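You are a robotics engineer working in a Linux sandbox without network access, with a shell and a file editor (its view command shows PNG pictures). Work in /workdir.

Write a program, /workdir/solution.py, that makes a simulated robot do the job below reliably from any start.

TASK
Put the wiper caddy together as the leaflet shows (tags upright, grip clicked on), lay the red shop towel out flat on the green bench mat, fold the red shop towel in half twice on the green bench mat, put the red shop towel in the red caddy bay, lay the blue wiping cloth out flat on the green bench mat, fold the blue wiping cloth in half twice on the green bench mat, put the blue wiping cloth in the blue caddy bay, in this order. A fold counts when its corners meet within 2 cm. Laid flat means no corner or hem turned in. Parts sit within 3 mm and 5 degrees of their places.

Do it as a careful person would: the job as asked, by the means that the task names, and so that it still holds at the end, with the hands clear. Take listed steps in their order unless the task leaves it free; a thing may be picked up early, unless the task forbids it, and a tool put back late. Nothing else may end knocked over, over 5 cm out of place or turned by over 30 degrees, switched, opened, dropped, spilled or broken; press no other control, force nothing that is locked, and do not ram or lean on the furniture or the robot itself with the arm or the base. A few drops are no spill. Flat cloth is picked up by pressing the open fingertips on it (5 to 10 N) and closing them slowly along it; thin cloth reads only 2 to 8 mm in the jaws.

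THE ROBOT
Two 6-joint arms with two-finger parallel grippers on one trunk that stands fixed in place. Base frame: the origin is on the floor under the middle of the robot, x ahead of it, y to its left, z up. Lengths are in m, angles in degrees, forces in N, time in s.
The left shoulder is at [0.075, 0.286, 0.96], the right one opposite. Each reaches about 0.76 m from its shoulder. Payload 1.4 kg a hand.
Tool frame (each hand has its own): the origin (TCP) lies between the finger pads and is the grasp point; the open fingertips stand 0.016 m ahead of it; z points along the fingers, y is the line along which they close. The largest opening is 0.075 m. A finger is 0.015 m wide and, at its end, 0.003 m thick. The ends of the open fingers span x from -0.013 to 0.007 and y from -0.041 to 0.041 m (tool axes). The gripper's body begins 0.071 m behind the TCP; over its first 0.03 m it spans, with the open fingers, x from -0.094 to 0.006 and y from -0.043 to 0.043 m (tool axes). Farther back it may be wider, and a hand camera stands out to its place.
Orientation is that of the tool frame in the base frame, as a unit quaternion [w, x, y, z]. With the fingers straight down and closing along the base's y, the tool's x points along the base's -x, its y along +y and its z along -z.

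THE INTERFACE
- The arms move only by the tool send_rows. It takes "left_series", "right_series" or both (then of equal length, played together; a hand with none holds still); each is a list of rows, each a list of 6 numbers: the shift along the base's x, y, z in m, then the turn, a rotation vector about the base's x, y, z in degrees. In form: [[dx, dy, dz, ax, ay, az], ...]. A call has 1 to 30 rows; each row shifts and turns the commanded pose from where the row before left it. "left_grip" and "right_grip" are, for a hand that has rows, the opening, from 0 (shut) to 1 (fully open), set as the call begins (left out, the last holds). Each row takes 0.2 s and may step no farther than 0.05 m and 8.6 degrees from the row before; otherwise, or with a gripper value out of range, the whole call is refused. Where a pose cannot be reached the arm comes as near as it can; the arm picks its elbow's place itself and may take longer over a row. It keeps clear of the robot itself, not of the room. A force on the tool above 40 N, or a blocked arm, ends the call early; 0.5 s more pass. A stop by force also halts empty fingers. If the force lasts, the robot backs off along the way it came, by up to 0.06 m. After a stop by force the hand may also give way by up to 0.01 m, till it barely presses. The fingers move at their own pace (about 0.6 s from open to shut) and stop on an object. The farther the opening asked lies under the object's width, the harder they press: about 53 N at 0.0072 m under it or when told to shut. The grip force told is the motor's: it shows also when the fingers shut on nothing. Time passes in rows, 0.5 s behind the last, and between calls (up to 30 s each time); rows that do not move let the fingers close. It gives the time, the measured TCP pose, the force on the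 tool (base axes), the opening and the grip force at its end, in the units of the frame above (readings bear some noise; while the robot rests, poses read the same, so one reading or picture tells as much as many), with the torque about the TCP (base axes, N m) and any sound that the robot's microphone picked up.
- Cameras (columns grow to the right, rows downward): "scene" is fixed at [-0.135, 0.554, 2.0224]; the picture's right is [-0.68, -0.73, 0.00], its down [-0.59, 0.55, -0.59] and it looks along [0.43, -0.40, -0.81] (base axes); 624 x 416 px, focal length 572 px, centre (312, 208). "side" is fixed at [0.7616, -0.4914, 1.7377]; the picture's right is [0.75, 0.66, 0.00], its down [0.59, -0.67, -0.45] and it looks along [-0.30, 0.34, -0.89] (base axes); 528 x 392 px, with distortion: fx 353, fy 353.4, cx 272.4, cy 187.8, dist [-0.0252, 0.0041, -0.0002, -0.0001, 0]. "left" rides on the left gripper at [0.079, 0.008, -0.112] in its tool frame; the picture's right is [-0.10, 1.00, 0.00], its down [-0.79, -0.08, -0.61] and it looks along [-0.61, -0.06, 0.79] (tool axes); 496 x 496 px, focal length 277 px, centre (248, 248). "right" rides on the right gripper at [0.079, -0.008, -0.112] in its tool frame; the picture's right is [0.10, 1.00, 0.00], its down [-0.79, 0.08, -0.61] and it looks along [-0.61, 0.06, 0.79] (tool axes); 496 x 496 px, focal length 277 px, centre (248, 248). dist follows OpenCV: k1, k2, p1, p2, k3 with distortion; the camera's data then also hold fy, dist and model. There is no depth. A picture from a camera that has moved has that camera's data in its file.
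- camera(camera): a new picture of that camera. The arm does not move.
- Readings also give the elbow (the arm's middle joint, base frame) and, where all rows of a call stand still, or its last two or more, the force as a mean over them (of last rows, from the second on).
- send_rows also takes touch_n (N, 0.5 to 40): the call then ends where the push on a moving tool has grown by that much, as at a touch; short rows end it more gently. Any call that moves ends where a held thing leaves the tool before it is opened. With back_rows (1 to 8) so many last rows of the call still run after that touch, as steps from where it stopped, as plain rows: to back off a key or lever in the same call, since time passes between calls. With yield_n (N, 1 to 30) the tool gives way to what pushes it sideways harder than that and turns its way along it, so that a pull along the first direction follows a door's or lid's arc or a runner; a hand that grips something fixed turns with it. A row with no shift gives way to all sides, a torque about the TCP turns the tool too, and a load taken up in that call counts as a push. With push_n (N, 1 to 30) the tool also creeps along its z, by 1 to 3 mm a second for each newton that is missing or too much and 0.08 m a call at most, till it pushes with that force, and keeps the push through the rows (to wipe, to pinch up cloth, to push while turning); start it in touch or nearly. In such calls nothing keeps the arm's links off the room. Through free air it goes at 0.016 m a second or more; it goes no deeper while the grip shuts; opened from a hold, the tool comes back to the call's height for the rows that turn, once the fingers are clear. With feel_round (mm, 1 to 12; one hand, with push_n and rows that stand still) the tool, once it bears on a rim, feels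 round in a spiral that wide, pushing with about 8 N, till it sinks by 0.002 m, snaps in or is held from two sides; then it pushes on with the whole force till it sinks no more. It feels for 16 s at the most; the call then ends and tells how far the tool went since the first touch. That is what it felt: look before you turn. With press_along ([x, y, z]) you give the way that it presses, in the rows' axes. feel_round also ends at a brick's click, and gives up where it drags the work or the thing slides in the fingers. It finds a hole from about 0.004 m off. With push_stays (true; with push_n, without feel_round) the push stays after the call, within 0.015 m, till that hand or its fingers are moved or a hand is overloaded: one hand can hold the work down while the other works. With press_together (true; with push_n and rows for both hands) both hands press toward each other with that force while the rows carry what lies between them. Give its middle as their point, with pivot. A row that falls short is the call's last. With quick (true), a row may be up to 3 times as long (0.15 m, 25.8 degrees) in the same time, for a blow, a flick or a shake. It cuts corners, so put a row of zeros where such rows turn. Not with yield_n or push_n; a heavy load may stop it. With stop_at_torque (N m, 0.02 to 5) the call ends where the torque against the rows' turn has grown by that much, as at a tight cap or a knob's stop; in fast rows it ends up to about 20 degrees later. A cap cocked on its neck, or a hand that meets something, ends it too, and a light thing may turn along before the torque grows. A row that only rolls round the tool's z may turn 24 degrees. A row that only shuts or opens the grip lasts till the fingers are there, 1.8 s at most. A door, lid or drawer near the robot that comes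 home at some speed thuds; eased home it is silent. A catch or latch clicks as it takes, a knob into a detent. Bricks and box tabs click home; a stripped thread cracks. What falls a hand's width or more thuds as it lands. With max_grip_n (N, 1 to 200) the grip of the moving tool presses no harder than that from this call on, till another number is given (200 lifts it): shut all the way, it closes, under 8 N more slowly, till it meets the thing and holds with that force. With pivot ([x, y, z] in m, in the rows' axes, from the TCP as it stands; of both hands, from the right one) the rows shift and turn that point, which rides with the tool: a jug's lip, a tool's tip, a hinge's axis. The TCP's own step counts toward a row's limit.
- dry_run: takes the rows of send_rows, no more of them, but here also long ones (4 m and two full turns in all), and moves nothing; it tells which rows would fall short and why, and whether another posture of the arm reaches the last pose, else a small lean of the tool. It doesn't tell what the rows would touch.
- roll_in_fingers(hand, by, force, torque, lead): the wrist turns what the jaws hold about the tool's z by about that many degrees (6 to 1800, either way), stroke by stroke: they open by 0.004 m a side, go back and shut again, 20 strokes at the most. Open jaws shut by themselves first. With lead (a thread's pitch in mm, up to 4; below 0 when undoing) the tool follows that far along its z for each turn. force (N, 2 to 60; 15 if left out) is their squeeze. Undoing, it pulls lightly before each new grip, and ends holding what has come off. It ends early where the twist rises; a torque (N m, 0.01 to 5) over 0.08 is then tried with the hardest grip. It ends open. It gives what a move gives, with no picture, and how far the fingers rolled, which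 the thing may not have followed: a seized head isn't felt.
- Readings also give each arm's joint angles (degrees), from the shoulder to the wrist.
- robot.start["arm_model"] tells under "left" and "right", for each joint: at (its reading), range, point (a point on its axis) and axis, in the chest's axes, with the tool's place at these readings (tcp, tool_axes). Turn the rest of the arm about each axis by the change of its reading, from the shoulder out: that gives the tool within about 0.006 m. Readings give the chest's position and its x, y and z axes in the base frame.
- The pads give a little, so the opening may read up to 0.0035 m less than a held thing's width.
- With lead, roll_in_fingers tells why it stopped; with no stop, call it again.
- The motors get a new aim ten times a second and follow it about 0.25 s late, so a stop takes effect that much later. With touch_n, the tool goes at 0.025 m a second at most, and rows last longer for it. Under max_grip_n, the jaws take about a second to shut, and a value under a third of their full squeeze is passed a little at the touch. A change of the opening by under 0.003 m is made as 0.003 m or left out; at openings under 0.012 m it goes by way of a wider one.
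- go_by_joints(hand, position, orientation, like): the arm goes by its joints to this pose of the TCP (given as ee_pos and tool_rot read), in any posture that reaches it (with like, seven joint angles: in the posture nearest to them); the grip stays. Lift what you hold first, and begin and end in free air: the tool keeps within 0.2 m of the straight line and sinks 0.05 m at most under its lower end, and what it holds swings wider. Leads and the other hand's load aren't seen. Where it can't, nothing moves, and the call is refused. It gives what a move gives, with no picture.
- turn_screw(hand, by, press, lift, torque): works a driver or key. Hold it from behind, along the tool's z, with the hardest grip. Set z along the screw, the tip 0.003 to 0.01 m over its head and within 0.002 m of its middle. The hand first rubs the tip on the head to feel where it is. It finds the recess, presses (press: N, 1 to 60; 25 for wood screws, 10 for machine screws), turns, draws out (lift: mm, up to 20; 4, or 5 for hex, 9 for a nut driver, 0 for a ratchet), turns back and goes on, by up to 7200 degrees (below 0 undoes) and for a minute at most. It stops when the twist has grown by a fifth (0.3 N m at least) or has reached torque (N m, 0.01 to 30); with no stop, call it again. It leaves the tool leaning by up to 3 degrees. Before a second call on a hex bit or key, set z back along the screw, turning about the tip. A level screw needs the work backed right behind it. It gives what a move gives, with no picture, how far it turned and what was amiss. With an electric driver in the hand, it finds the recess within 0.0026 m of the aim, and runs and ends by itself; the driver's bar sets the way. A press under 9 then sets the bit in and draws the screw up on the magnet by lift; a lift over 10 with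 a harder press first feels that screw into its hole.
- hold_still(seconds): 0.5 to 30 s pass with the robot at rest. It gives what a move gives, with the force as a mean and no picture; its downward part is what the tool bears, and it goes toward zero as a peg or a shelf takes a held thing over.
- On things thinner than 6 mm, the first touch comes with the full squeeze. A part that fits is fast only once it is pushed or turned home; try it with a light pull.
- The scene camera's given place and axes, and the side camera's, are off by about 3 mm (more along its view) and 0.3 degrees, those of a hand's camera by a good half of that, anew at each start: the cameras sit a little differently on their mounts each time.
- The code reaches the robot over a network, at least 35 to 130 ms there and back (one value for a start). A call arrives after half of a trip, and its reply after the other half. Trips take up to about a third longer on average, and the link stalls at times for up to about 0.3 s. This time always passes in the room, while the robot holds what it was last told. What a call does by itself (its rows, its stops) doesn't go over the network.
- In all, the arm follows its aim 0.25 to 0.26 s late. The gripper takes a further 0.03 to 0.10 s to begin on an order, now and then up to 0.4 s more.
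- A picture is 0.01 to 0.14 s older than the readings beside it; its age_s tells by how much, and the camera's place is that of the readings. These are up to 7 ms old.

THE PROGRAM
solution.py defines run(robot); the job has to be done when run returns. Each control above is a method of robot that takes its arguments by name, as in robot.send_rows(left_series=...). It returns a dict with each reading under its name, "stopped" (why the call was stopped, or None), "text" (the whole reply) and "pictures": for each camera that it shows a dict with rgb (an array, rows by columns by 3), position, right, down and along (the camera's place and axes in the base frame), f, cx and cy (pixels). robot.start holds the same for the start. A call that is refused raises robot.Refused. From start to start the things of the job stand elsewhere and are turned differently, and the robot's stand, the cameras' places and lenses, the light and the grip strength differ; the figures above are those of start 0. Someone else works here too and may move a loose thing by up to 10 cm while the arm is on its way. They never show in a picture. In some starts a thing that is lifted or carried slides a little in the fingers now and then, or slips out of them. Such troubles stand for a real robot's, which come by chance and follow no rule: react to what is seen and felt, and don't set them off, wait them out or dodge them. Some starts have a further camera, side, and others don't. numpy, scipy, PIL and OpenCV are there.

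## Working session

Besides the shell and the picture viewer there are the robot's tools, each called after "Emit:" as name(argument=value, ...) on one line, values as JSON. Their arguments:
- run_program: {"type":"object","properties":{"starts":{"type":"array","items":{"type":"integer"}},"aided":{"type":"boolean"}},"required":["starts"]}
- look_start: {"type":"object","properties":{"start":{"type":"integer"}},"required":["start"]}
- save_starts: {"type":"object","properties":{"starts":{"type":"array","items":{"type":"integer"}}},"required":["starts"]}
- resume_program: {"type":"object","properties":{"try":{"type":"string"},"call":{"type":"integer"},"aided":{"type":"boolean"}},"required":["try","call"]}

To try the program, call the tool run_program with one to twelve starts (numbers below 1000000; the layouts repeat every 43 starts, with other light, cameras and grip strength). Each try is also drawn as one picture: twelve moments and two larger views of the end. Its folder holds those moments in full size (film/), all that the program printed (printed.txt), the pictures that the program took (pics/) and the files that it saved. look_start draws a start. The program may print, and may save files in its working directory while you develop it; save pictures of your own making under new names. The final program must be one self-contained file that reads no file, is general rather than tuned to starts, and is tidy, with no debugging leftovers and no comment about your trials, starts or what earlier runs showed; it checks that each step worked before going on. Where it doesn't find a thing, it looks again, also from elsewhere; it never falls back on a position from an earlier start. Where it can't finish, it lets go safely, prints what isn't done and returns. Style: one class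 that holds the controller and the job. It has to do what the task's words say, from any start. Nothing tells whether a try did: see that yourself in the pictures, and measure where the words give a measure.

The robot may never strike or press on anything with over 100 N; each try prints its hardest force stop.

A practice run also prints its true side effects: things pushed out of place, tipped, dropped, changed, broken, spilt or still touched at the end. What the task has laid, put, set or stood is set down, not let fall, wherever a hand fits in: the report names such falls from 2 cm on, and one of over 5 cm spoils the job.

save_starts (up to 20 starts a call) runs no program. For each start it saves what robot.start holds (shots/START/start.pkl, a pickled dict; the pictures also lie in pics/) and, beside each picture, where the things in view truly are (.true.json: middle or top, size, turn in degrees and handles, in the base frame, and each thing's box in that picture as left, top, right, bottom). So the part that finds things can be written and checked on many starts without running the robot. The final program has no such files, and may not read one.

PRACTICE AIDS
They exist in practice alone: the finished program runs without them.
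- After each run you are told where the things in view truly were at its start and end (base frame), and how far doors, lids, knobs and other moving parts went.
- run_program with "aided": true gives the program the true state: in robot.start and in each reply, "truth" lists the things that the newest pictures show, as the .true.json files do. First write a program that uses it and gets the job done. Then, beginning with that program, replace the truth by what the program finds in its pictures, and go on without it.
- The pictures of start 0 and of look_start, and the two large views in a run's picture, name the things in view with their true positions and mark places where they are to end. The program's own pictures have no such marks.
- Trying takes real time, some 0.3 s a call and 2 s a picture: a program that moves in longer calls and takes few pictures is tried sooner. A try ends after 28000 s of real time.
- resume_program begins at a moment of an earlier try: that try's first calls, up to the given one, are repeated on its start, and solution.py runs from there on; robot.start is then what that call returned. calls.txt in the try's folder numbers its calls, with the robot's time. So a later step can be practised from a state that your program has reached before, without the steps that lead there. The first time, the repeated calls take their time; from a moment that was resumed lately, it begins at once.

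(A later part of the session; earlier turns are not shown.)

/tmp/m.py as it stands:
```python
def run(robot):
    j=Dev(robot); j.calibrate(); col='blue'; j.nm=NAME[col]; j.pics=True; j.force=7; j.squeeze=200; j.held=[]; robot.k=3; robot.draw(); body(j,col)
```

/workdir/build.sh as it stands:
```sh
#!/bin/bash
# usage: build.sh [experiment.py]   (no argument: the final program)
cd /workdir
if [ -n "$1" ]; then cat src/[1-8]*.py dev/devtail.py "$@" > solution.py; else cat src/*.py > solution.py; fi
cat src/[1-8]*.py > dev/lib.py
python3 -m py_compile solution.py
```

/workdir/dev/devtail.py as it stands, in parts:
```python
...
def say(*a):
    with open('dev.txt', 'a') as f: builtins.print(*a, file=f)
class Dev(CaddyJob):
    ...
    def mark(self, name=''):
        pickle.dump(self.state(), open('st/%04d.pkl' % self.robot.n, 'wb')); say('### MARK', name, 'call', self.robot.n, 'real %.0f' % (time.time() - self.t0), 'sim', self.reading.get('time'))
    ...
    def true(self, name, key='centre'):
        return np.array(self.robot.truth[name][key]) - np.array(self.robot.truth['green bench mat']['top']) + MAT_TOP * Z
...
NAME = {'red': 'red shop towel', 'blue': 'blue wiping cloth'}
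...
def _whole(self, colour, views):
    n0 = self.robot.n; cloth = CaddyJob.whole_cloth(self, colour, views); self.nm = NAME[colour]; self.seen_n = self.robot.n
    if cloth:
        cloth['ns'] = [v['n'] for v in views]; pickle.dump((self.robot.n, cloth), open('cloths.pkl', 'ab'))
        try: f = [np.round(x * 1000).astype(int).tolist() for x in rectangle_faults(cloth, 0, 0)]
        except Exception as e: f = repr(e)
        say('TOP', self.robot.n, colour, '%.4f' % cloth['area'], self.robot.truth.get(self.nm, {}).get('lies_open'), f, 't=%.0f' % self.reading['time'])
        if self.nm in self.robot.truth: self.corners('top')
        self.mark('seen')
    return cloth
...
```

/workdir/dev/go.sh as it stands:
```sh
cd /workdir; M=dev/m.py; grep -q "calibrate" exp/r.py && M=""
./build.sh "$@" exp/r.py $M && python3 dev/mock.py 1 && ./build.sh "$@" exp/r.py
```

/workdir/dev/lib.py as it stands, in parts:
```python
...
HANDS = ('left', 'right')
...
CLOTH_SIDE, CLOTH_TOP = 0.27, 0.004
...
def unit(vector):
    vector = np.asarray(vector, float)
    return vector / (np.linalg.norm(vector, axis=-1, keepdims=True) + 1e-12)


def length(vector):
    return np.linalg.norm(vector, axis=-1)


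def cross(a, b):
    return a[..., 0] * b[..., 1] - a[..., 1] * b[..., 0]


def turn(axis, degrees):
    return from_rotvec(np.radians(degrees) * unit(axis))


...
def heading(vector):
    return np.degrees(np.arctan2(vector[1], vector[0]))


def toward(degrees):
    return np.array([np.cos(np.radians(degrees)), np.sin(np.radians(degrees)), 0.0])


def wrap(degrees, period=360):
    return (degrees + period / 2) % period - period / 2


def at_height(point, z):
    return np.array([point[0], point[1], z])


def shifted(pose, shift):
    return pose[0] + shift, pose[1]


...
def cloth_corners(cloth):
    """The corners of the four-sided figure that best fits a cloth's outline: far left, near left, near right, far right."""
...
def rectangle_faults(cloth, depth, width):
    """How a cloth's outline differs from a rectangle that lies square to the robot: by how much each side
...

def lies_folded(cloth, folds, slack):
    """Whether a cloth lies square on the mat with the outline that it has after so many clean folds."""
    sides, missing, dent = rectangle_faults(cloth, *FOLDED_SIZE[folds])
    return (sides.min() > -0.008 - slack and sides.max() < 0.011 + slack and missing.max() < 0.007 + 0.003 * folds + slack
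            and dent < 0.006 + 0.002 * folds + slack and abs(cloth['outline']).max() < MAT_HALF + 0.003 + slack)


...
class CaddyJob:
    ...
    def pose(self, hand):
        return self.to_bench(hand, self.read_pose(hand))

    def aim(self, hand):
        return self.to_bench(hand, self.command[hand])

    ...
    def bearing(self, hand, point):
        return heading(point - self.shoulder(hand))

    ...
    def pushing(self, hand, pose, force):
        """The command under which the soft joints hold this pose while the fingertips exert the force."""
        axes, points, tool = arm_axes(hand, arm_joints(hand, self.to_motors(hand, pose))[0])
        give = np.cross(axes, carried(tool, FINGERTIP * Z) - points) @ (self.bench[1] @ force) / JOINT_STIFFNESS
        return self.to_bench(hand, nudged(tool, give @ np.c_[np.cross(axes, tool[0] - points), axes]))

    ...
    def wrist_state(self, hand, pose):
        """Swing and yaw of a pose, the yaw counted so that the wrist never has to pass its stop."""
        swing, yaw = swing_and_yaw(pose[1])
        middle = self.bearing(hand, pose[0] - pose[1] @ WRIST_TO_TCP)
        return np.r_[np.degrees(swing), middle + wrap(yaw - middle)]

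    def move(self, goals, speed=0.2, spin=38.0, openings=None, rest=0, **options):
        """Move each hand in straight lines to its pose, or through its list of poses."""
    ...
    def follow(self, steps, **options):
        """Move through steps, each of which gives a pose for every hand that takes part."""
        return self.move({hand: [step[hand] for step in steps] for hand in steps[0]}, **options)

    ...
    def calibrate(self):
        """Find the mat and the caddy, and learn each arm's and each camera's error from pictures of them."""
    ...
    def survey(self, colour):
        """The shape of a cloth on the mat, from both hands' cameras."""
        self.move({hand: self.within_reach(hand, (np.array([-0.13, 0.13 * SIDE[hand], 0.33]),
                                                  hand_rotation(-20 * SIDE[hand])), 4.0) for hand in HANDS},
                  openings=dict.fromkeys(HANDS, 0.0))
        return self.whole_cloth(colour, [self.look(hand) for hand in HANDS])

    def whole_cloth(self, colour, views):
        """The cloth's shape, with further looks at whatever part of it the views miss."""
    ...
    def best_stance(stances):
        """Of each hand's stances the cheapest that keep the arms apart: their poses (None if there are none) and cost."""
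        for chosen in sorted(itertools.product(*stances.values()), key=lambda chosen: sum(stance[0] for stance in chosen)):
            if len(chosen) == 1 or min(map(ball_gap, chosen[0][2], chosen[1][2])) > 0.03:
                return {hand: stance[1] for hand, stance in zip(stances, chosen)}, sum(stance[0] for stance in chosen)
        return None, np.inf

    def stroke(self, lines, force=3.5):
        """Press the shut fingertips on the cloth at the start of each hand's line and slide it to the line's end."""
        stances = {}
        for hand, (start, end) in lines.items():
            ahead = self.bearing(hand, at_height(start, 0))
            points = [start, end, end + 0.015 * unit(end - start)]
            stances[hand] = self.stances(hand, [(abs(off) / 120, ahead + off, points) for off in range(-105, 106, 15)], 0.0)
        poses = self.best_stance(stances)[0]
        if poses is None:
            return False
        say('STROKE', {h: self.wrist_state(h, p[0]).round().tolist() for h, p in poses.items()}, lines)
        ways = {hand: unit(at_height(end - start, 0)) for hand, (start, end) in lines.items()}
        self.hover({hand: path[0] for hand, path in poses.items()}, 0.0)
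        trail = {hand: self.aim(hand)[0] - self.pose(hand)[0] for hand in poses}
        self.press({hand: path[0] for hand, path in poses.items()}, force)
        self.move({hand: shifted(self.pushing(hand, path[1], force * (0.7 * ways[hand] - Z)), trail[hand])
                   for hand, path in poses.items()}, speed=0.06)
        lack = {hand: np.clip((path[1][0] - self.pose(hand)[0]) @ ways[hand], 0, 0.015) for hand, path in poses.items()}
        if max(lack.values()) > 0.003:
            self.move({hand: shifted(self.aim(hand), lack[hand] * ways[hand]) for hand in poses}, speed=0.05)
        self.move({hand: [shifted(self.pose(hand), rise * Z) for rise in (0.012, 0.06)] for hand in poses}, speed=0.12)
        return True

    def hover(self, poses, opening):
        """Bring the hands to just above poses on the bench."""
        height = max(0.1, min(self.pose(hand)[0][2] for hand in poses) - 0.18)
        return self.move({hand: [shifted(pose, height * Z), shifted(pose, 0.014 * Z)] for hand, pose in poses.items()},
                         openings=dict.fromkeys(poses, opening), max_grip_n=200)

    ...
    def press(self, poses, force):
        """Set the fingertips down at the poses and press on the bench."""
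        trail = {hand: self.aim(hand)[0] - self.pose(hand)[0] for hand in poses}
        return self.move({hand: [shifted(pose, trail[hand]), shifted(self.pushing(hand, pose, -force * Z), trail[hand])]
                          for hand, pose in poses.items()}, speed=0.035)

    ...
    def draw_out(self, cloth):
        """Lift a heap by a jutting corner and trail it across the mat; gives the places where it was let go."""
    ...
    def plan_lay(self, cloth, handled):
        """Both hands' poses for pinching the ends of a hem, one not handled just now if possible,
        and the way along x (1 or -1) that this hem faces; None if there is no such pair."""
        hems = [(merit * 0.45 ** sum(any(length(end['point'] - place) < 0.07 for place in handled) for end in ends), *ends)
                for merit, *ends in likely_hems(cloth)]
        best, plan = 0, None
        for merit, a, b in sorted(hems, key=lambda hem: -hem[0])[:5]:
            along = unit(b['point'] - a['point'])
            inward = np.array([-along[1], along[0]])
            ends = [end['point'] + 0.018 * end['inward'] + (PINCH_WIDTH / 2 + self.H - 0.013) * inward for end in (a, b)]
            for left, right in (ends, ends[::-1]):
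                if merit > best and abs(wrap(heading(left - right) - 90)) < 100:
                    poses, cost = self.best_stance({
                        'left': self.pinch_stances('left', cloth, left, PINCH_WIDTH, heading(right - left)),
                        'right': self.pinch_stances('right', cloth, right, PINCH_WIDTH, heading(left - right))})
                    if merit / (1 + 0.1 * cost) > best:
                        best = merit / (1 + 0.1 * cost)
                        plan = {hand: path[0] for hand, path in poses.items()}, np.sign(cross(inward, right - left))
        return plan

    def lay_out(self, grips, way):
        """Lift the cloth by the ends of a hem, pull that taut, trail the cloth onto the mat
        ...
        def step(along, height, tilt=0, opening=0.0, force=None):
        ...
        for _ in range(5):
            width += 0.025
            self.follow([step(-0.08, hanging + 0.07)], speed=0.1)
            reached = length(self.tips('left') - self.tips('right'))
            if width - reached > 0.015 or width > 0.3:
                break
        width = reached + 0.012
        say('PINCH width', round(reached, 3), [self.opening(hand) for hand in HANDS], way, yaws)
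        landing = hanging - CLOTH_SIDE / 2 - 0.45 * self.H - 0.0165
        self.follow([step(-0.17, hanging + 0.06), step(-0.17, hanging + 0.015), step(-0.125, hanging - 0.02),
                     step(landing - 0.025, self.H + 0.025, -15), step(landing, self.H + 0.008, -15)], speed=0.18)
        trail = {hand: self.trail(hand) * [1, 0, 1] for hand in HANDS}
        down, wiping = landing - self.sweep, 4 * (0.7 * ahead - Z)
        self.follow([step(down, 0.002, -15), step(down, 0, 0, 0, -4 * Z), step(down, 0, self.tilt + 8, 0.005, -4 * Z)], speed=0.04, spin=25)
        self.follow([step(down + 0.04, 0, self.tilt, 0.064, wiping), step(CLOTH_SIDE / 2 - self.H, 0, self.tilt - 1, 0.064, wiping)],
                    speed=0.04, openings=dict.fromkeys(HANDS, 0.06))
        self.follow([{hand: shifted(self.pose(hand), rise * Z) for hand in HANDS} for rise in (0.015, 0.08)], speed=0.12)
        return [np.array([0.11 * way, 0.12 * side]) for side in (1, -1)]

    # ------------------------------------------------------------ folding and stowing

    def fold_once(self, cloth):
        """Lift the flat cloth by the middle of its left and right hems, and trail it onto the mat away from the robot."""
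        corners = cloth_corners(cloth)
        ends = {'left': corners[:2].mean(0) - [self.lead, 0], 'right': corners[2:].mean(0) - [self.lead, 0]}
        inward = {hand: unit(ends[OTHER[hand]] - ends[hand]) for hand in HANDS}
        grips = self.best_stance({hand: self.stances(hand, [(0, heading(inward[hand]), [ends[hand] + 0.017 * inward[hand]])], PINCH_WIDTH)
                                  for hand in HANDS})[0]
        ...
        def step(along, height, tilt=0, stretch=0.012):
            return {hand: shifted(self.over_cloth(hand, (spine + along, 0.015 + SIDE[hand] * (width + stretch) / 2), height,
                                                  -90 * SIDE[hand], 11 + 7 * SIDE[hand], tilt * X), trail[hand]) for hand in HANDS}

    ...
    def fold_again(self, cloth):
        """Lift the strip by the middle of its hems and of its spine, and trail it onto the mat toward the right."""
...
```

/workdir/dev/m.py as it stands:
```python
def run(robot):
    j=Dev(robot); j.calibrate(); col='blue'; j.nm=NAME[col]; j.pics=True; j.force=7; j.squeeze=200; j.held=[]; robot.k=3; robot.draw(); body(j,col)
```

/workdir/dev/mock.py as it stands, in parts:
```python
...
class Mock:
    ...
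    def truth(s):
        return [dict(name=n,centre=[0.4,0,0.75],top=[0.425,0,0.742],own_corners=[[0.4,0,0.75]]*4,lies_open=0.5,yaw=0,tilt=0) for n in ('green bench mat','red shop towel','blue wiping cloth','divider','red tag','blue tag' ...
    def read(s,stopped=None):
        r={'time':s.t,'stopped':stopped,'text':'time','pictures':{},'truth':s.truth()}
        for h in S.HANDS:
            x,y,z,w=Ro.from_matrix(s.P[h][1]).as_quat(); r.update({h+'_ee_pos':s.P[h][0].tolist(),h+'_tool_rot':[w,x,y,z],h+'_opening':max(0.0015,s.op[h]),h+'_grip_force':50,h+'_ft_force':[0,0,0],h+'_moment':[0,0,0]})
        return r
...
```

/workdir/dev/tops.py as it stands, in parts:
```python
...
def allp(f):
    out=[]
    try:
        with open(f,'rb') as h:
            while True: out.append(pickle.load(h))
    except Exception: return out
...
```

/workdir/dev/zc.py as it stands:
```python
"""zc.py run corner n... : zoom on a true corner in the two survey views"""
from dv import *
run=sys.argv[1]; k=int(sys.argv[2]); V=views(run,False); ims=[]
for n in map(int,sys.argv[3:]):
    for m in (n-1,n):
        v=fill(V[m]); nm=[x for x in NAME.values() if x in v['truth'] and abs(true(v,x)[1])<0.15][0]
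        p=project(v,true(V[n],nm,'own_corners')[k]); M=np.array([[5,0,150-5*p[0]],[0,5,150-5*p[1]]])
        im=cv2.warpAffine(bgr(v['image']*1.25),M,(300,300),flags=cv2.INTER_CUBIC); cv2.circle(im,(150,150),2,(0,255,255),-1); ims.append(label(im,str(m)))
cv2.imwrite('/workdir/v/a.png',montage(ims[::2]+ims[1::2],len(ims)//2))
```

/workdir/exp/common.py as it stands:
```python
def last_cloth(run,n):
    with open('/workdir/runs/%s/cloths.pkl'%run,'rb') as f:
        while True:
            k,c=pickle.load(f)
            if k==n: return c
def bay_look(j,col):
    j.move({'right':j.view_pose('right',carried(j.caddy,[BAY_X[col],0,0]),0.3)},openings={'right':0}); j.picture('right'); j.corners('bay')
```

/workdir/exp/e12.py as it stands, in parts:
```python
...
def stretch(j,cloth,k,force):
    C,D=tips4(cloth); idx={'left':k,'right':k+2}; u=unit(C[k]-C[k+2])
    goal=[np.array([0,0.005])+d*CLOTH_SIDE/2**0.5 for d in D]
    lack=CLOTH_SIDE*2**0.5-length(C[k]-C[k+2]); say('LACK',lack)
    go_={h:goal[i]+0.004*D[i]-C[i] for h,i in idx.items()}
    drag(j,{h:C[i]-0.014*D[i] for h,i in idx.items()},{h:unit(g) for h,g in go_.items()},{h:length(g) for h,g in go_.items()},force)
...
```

View /workdir/v/a.png

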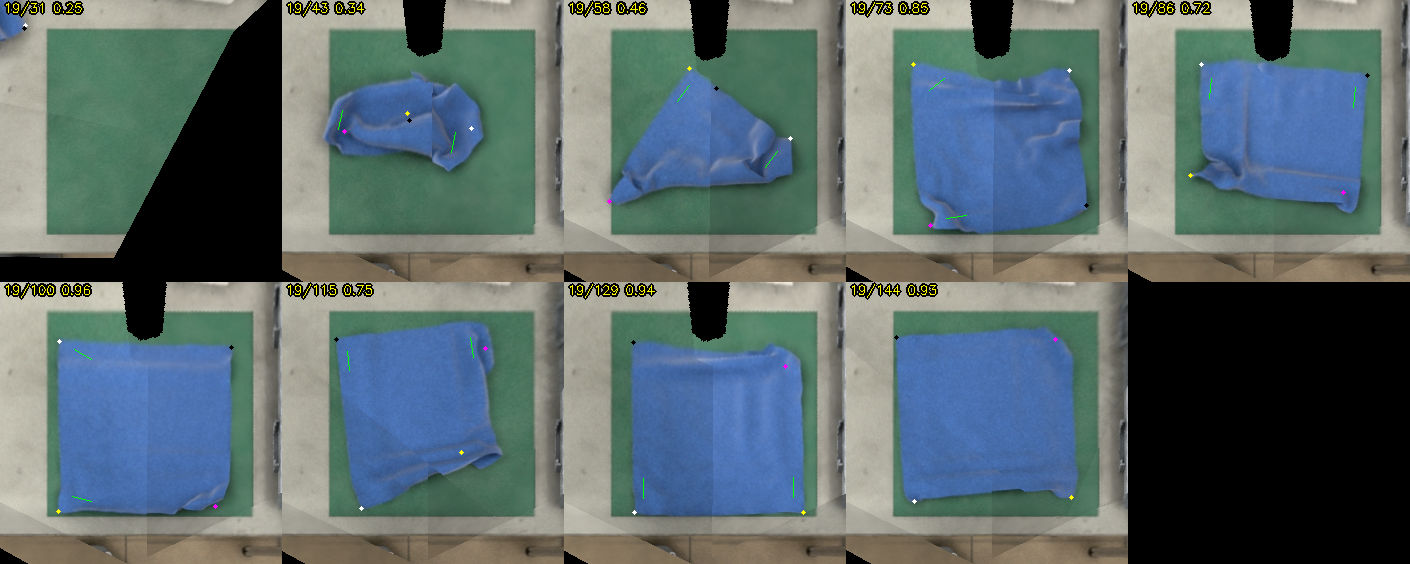

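```bash
cd /workdir/dev && python3 zc.py 041_start19 3 58 73 100 129 142
```

```text
(no output)
```

View /workdir/v/a.png

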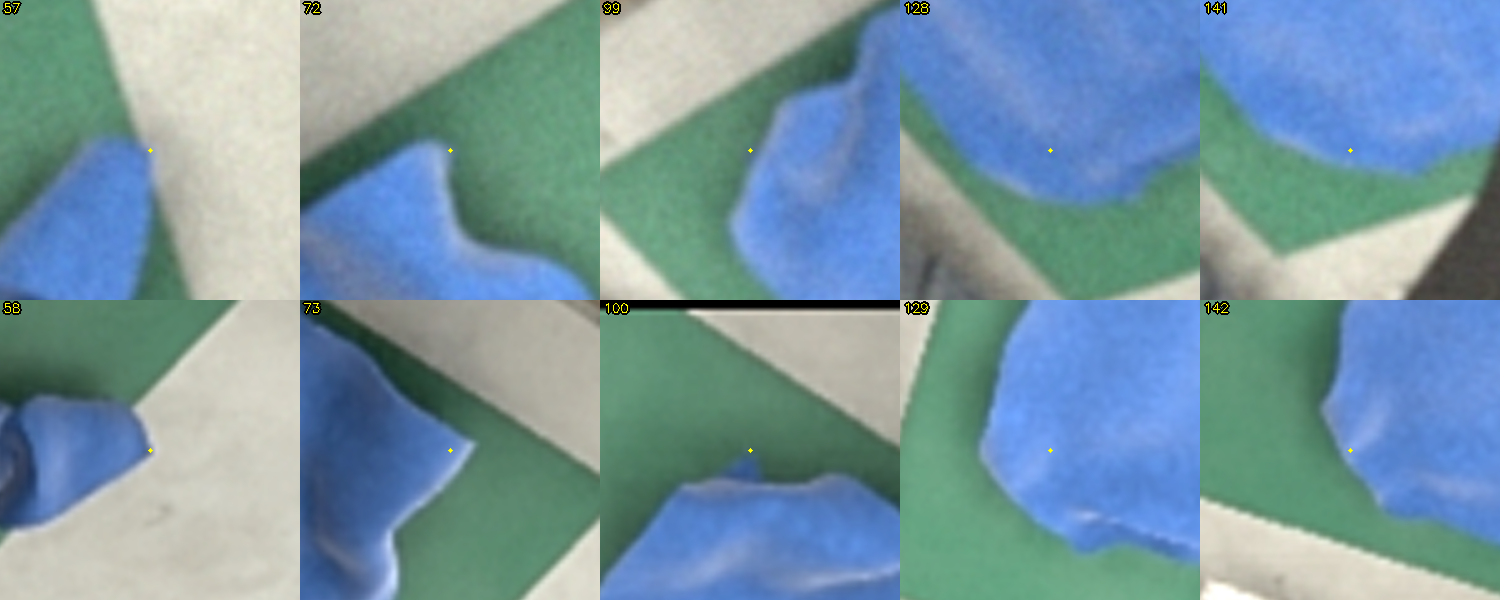

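```bash
cd /workdir && cat > dev/ed.py <<'E'
def sub(f,a,b,c=1):
    f='/workdir/'+f; s=open(f).read(); assert s.count(a)>=1,(f,a); open(f,'w').write(s.replace(a,b) if c==0 else s.replace(a,b,c))
def between(f,a,b,new):
    f='/workdir/'+f; s=open(f).read(); i=s.index(a); k=s.index(b,i) if b else len(s); open(f,'w').write(s[:i]+new+s[k:])
HEAD,PARTS,CORE,ASM,CLOTH,FOLD=['src/'+n+'.py' for n in '10_head 15_parts 20_core 30_assembly 40_cloth 50_fold'.split()]
E
cd dev && python3 - <<'E'
from ed import *
sub(HEAD,'def lies_folded(','''def hem_faults(cloth):
    """For a cloth that lies nearly open: its four tips in the order of cloth_corners(), how much of each
    is turned in, and how much too short and how dented the hem is that follows each."""
    outline = cloth['outline']
    yaw = wrap(cv2.minAreaRect(outline.astype(np.float32))[2], 90)
    ends, blunt = [], []
    for k in range(4):
        diagonal = toward(yaw + 45 + 90 * k)[:2]
        out = outline @ diagonal
        ends.append(out.argmax())
        blunt.append(np.ptp(cross(outline[out > out.max() - 0.01], diagonal)) / 2 - 0.012)
    tips = outline[ends]
    hems = np.roll(tips, -1, 0) - tips
    dents = [abs(cross(np.roll(outline, -first, 0)[:(last - first) % len(outline) + 1] - outline[first], unit(hem))).max()
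             for first, last, hem in zip(ends, np.roll(ends, -1), hems)]
    return tips, np.array(blunt), CLOTH_SIDE - length(hems), np.array(dents)


def lies_folded(''')
between(CLOTH,"    def stroke(","    def hover(",'''    def stroke(self, lines, force=3.5):
        """Press the shut fingertips on the cloth at the start of each hand's line and slide it to the line's end."""
        stances = {}
        for hand, (start, end) in lines.items():
            ahead = self.bearing(hand, at_height(start, 0))
            stances[hand] = self.stances(hand, [(abs(off) / 120, ahead + off, [start, end]) for off in range(-105, 106, 15)], 0.0)
        poses = self.best_stance(stances)[0]
        if poses is None:
            return False
        say('STROKE', {h: self.wrist_state(h, p[0]).round().tolist() for h, p in poses.items()}, lines)
        self.plan({hand: path[0] for hand, path in poses.items()})
        ways = {hand: unit(at_height(end - start, 0)) for hand, (start, end) in lines.items()}
        self.hover({hand: shifted(path[0], -0.015 * ways[hand]) for hand, path in poses.items()}, 0.0)
        trail = {hand: self.trail(hand) for hand in poses}
        self.press({hand: path[0] for hand, path in poses.items()}, force)
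        say('STROKE on', [(self.tips(h) * 1000).round() for h in poses])
        self.move({hand: shifted(self.pushing(hand, path[1], force * (0.9 * ways[hand] - Z)), trail[hand])
                   for hand, path in poses.items()}, speed=0.06)
        lack = {hand: np.clip((path[1][0] - self.pose(hand)[0]) @ ways[hand], 0, 0.015) for hand, path in poses.items()}
        if max(lack.values()) > 0.003:
            self.move({hand: shifted(self.aim(hand), lack[hand] * ways[hand]) for hand in poses}, speed=0.05)
        say('STROKE off', [(self.tips(h) * 1000).round() for h in poses])
        self.move({hand: [shifted(self.pose(hand), rise * Z) for rise in (0.012, 0.06)] for hand in poses}, speed=0.12)
        return True

''')
sub(FOLD,"    # ------------------------------------------------------------ folding and stowing",'''    def stretch(self, tips, side):
        """Slide both corners of a hem outward to where they belong; tells whether the hands could reach them."""
        first, second, third, fourth = np.roll(tips, -side, 0)
        along = unit(second - first + third - fourth)
        outward = np.array([along[1], -along[0]])
        middle = (third + fourth) / 2
        middle = middle + max(CLOTH_SIDE - 0.003, CLOTH_SIDE / 2 - 0.012 - middle @ outward) * outward
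        lines = [(tip - 0.007 * (way * along + outward), middle + way * (CLOTH_SIDE / 2 - 0.002) * along)
                 for tip, way in ((first, -1), (second, 1))]
        lines.sort(key=lambda line: -heading(line[0] + self.bench[0][:2]))
        return self.stroke(dict(zip(HANDS, lines)))

    # ------------------------------------------------------------ folding and stowing''')
sub(FOLD,"if merit > best and abs(wrap(heading(left - right) - 90)) < 100:","if merit > best and abs(wrap(heading(left - right) - 90)) < (100 if cloth['area'] < 0.045 else 55):")
sub(FOLD,"        landing = hanging -",'''        if self.brush == 2:
            self.follow([step(0.07, hanging + 0.05), step(0.07, hanging + 0.015), step(0.0, hanging - 0.045),
                         step(-0.15, hanging - 0.045), step(-0.17, hanging + 0.03)])
        if self.brush:
            self.follow([step(-0.17, hanging + 0.04), step(-0.17, hanging + 0.015), step(-0.11, hanging - 0.045),
                         step(0.06, hanging - 0.045), step(0.07, hanging + 0.05)])
        landing = hanging -''')
sub('dev/devtail.py',"for x in rectangle_faults(cloth, 0, 0)]","for x in (rectangle_faults(cloth, 0, 0) if cloth['area'] < 0.045 else hem_faults(cloth)[1:])]")
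E
cd /workdir; cat > exp/r.py <<'E'
def run(robot):
    j=Dev(robot); j.calibrate(); j.mark('cal')
    s=int(os.getcwd().split('start')[-1]); col=('red','blue')[s%2]; j.nm=NAME[col]; j.random=np.random.default_rng(s)
    j.lead=(0.0,0.003,0.006)[s%3]; say('VAR',col,j.lead)
    t=j.robot.truth['carry grip']; j.parts={'grip':(at_height(j.true('carry grip'),0),turn(Z,t['yaw']))} if 'mock' not in os.getcwd() else {}
    body(j,col,400)
def body(j,col,T):
    t0=j.reading['time']; folds=None; handled=j.draw_out(j.whole_cloth(col,[])); st=0
    while True:
        cloth=j.survey(col); tips,blunt,short,dent=hem_faults(cloth)
        if folds is not None: folds=next((n for n in (folds+1,folds) if 0<n<3 and lies_folded(cloth,n,0.01)),None)
        if folds is None and blunt.max()<0.007 and abs(short).max()<0.01 and dent.max()<0.008: folds=0
        if j.reading['time']>t0+T-40*(folds is None): break
        if folds is None:
            if cloth['area']>0.058 and st<2 and blunt.max()<0.011:
                need=short+dent+0.5*(np.roll(short,1)+np.roll(short,-1))+[0,0.008,0,0.008]; st+=1
                say('ACT stretch',need.argmax())
                if j.stretch(tips,need.argmax()): continue
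            j.H,j.sweep=((0.010,0.014),(0.014,0.016),(0.019,0.026))[j.random.integers(3)]; j.brush=int(j.random.integers(3))*(cloth['area']>0.045); st=0
            plan=j.plan_lay(cloth,handled); say('ACT lay',j.H,j.brush,plan and plan[1])
            handled=j.lay_out(*plan) if plan else j.draw_out(cloth)
        elif folds==0: j.pics=True; say('ACT fold1'); j.fold_once(cloth)
        elif folds==1: say('ACT fold2'); j.fold_again(cloth)
        else: break
E
bash dev/go.sh exp/common.py; grep -E "TOP|ACT|STROKE" /tmp/mock/x_start1/dev.txt | cut -c1-250 | head -12; cd dev; python3 - <<'E'
from tops import *
for r in ('041_start19','024_start11','023_start11'):
  for n,c in allp('/workdir/runs/%s/cloths.pkl'%r):
    if c['area']>0.05: print(n,round(c['area'],4),[(x*1000).round().astype(int).tolist() for x in hem_faults(c)[1:]])
E
```

```text
ok sim 424 real 47
TOP 28 blue 0.0191 0.5 [[127, 134, 174, 119], [1, 1, 3, 3], 2] t=32
TOP 40 blue 0.0599 0.5 [[-3, 2, -2, -1], [31, 47, 22, 11], [2, 2, 3, 2]] t=51
ACT stretch 1
ACT lay 0.01 0 -1.0
TOP 59 blue 0.0702 0.5 [[0, 0, 0, 0], [11, 9, 10, 9], [3, 3, 2, 3]] t=79
ACT stretch 3
STROKE {'left': [-3.0, -9.0, 0.0, -20.0], 'right': [7.0, -19.0, 0.0, 20.0]} {'left': (array([0.1168, 0.1285]), array([0.1316, 0.1392])), 'right': (array([ 0.1244, -0.1187]), array([ 0.1389, -0.1267]))}
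STROKE on [array([109., 131.,  -8.]), array([ 112., -123.,   -9.])]
STROKE off [array([144., 154.,  -4.]), array([ 149., -141.,   -1.])]
TOP 68 blue 0.0702 0.5 [[0, 0, 0, 0], [11, 9, 10, 9], [3, 3, 2, 3]] t=92
ACT stretch 3
STROKE {'left': [-3.0, -9.0, 0.0, -20.0], 'right': [7.0, -19.0, 0.0, 20.0]} {'left': (array([0.1168, 0.1285]), array([0.1316, 0.1392])), 'right': (array([ 0.1244, -0.1187]), array([ 0.1389, -0.1267]))}
73 0.0647 [[2, -2, 9, 6], [10, 25, 48, 25], [19, 19, 14, 22]]
86 0.054 [[2, -1, 1, 1], [94, 15, 53, 9], [19, 12, 8, 11]]
100 0.0731 [[0, -1, 15, 1], [-1, 18, 19, -1], [4, 13, 17, 3]]
115 0.0563 [[2, 2, 6, 5], [-1, 61, 47, 47], [11, 16, 14, 7]]
129 0.072 [[0, 3, 0, 17], [1, 5, 22, 14], [6, 6, 10, 14]]
144 0.0707 [[3, 2, 2, 19], [13, 9, 8, 25], [7, 17, 20, 10]]
202 0.0598 [[2, 0, -1, -1], [46, 11, 41, 6], [7, 17, 23, 4]]
221 0.0687 [[0, 0, 3, 0], [-5, 5, 43, 9], [8, 6, 6, 11]]
240 0.0757 [[1, 0, 2, -2], [-5, 0, -2, 10], [4, 3, 6, 18]]
260 0.0698 [[-2, 0, 3, 1], [-1, 2, 45, 1], [4, 10, 5, 16]]
202 0.0598 [[2, 0, -1, 0], [46, 11, 40, 6], [7, 17, 23, 3]]
227 0.0675 [[4, 0, 2, -1], [3, 2, 35, 21], [11, 9, 6, 15]]
```

```bash
cd /workdir/dev && python3 - <<'E'
from ed import *
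sub(FOLD,"lines.sort(key=lambda line: -heading(line[0] + self.bench[0][:2]))","lines.sort(key=lambda line: -line[0] @ [outward[1], 1])")
E
cd ..; bash dev/go.sh exp/common.py; grep -E "ACT|STROKE \{" /tmp/mock/x_start1/dev.txt | cut -c1-100 | head -8
```

```text
ok sim 424 real 64
ACT stretch 1
ACT lay 0.01 0 -1.0
ACT stretch 3
STROKE {'left': [-3.0, -9.0, 0.0, -20.0], 'right': [7.0, -19.0, 0.0, 20.0]} {'left': (array([0.1168,
ACT stretch 3
STROKE {'left': [-3.0, -9.0, 0.0, -20.0], 'right': [7.0, -19.0, 0.0, 20.0]} {'left': (array([0.1168,
ACT lay 0.019 1 1.0
ACT stretch 3
```

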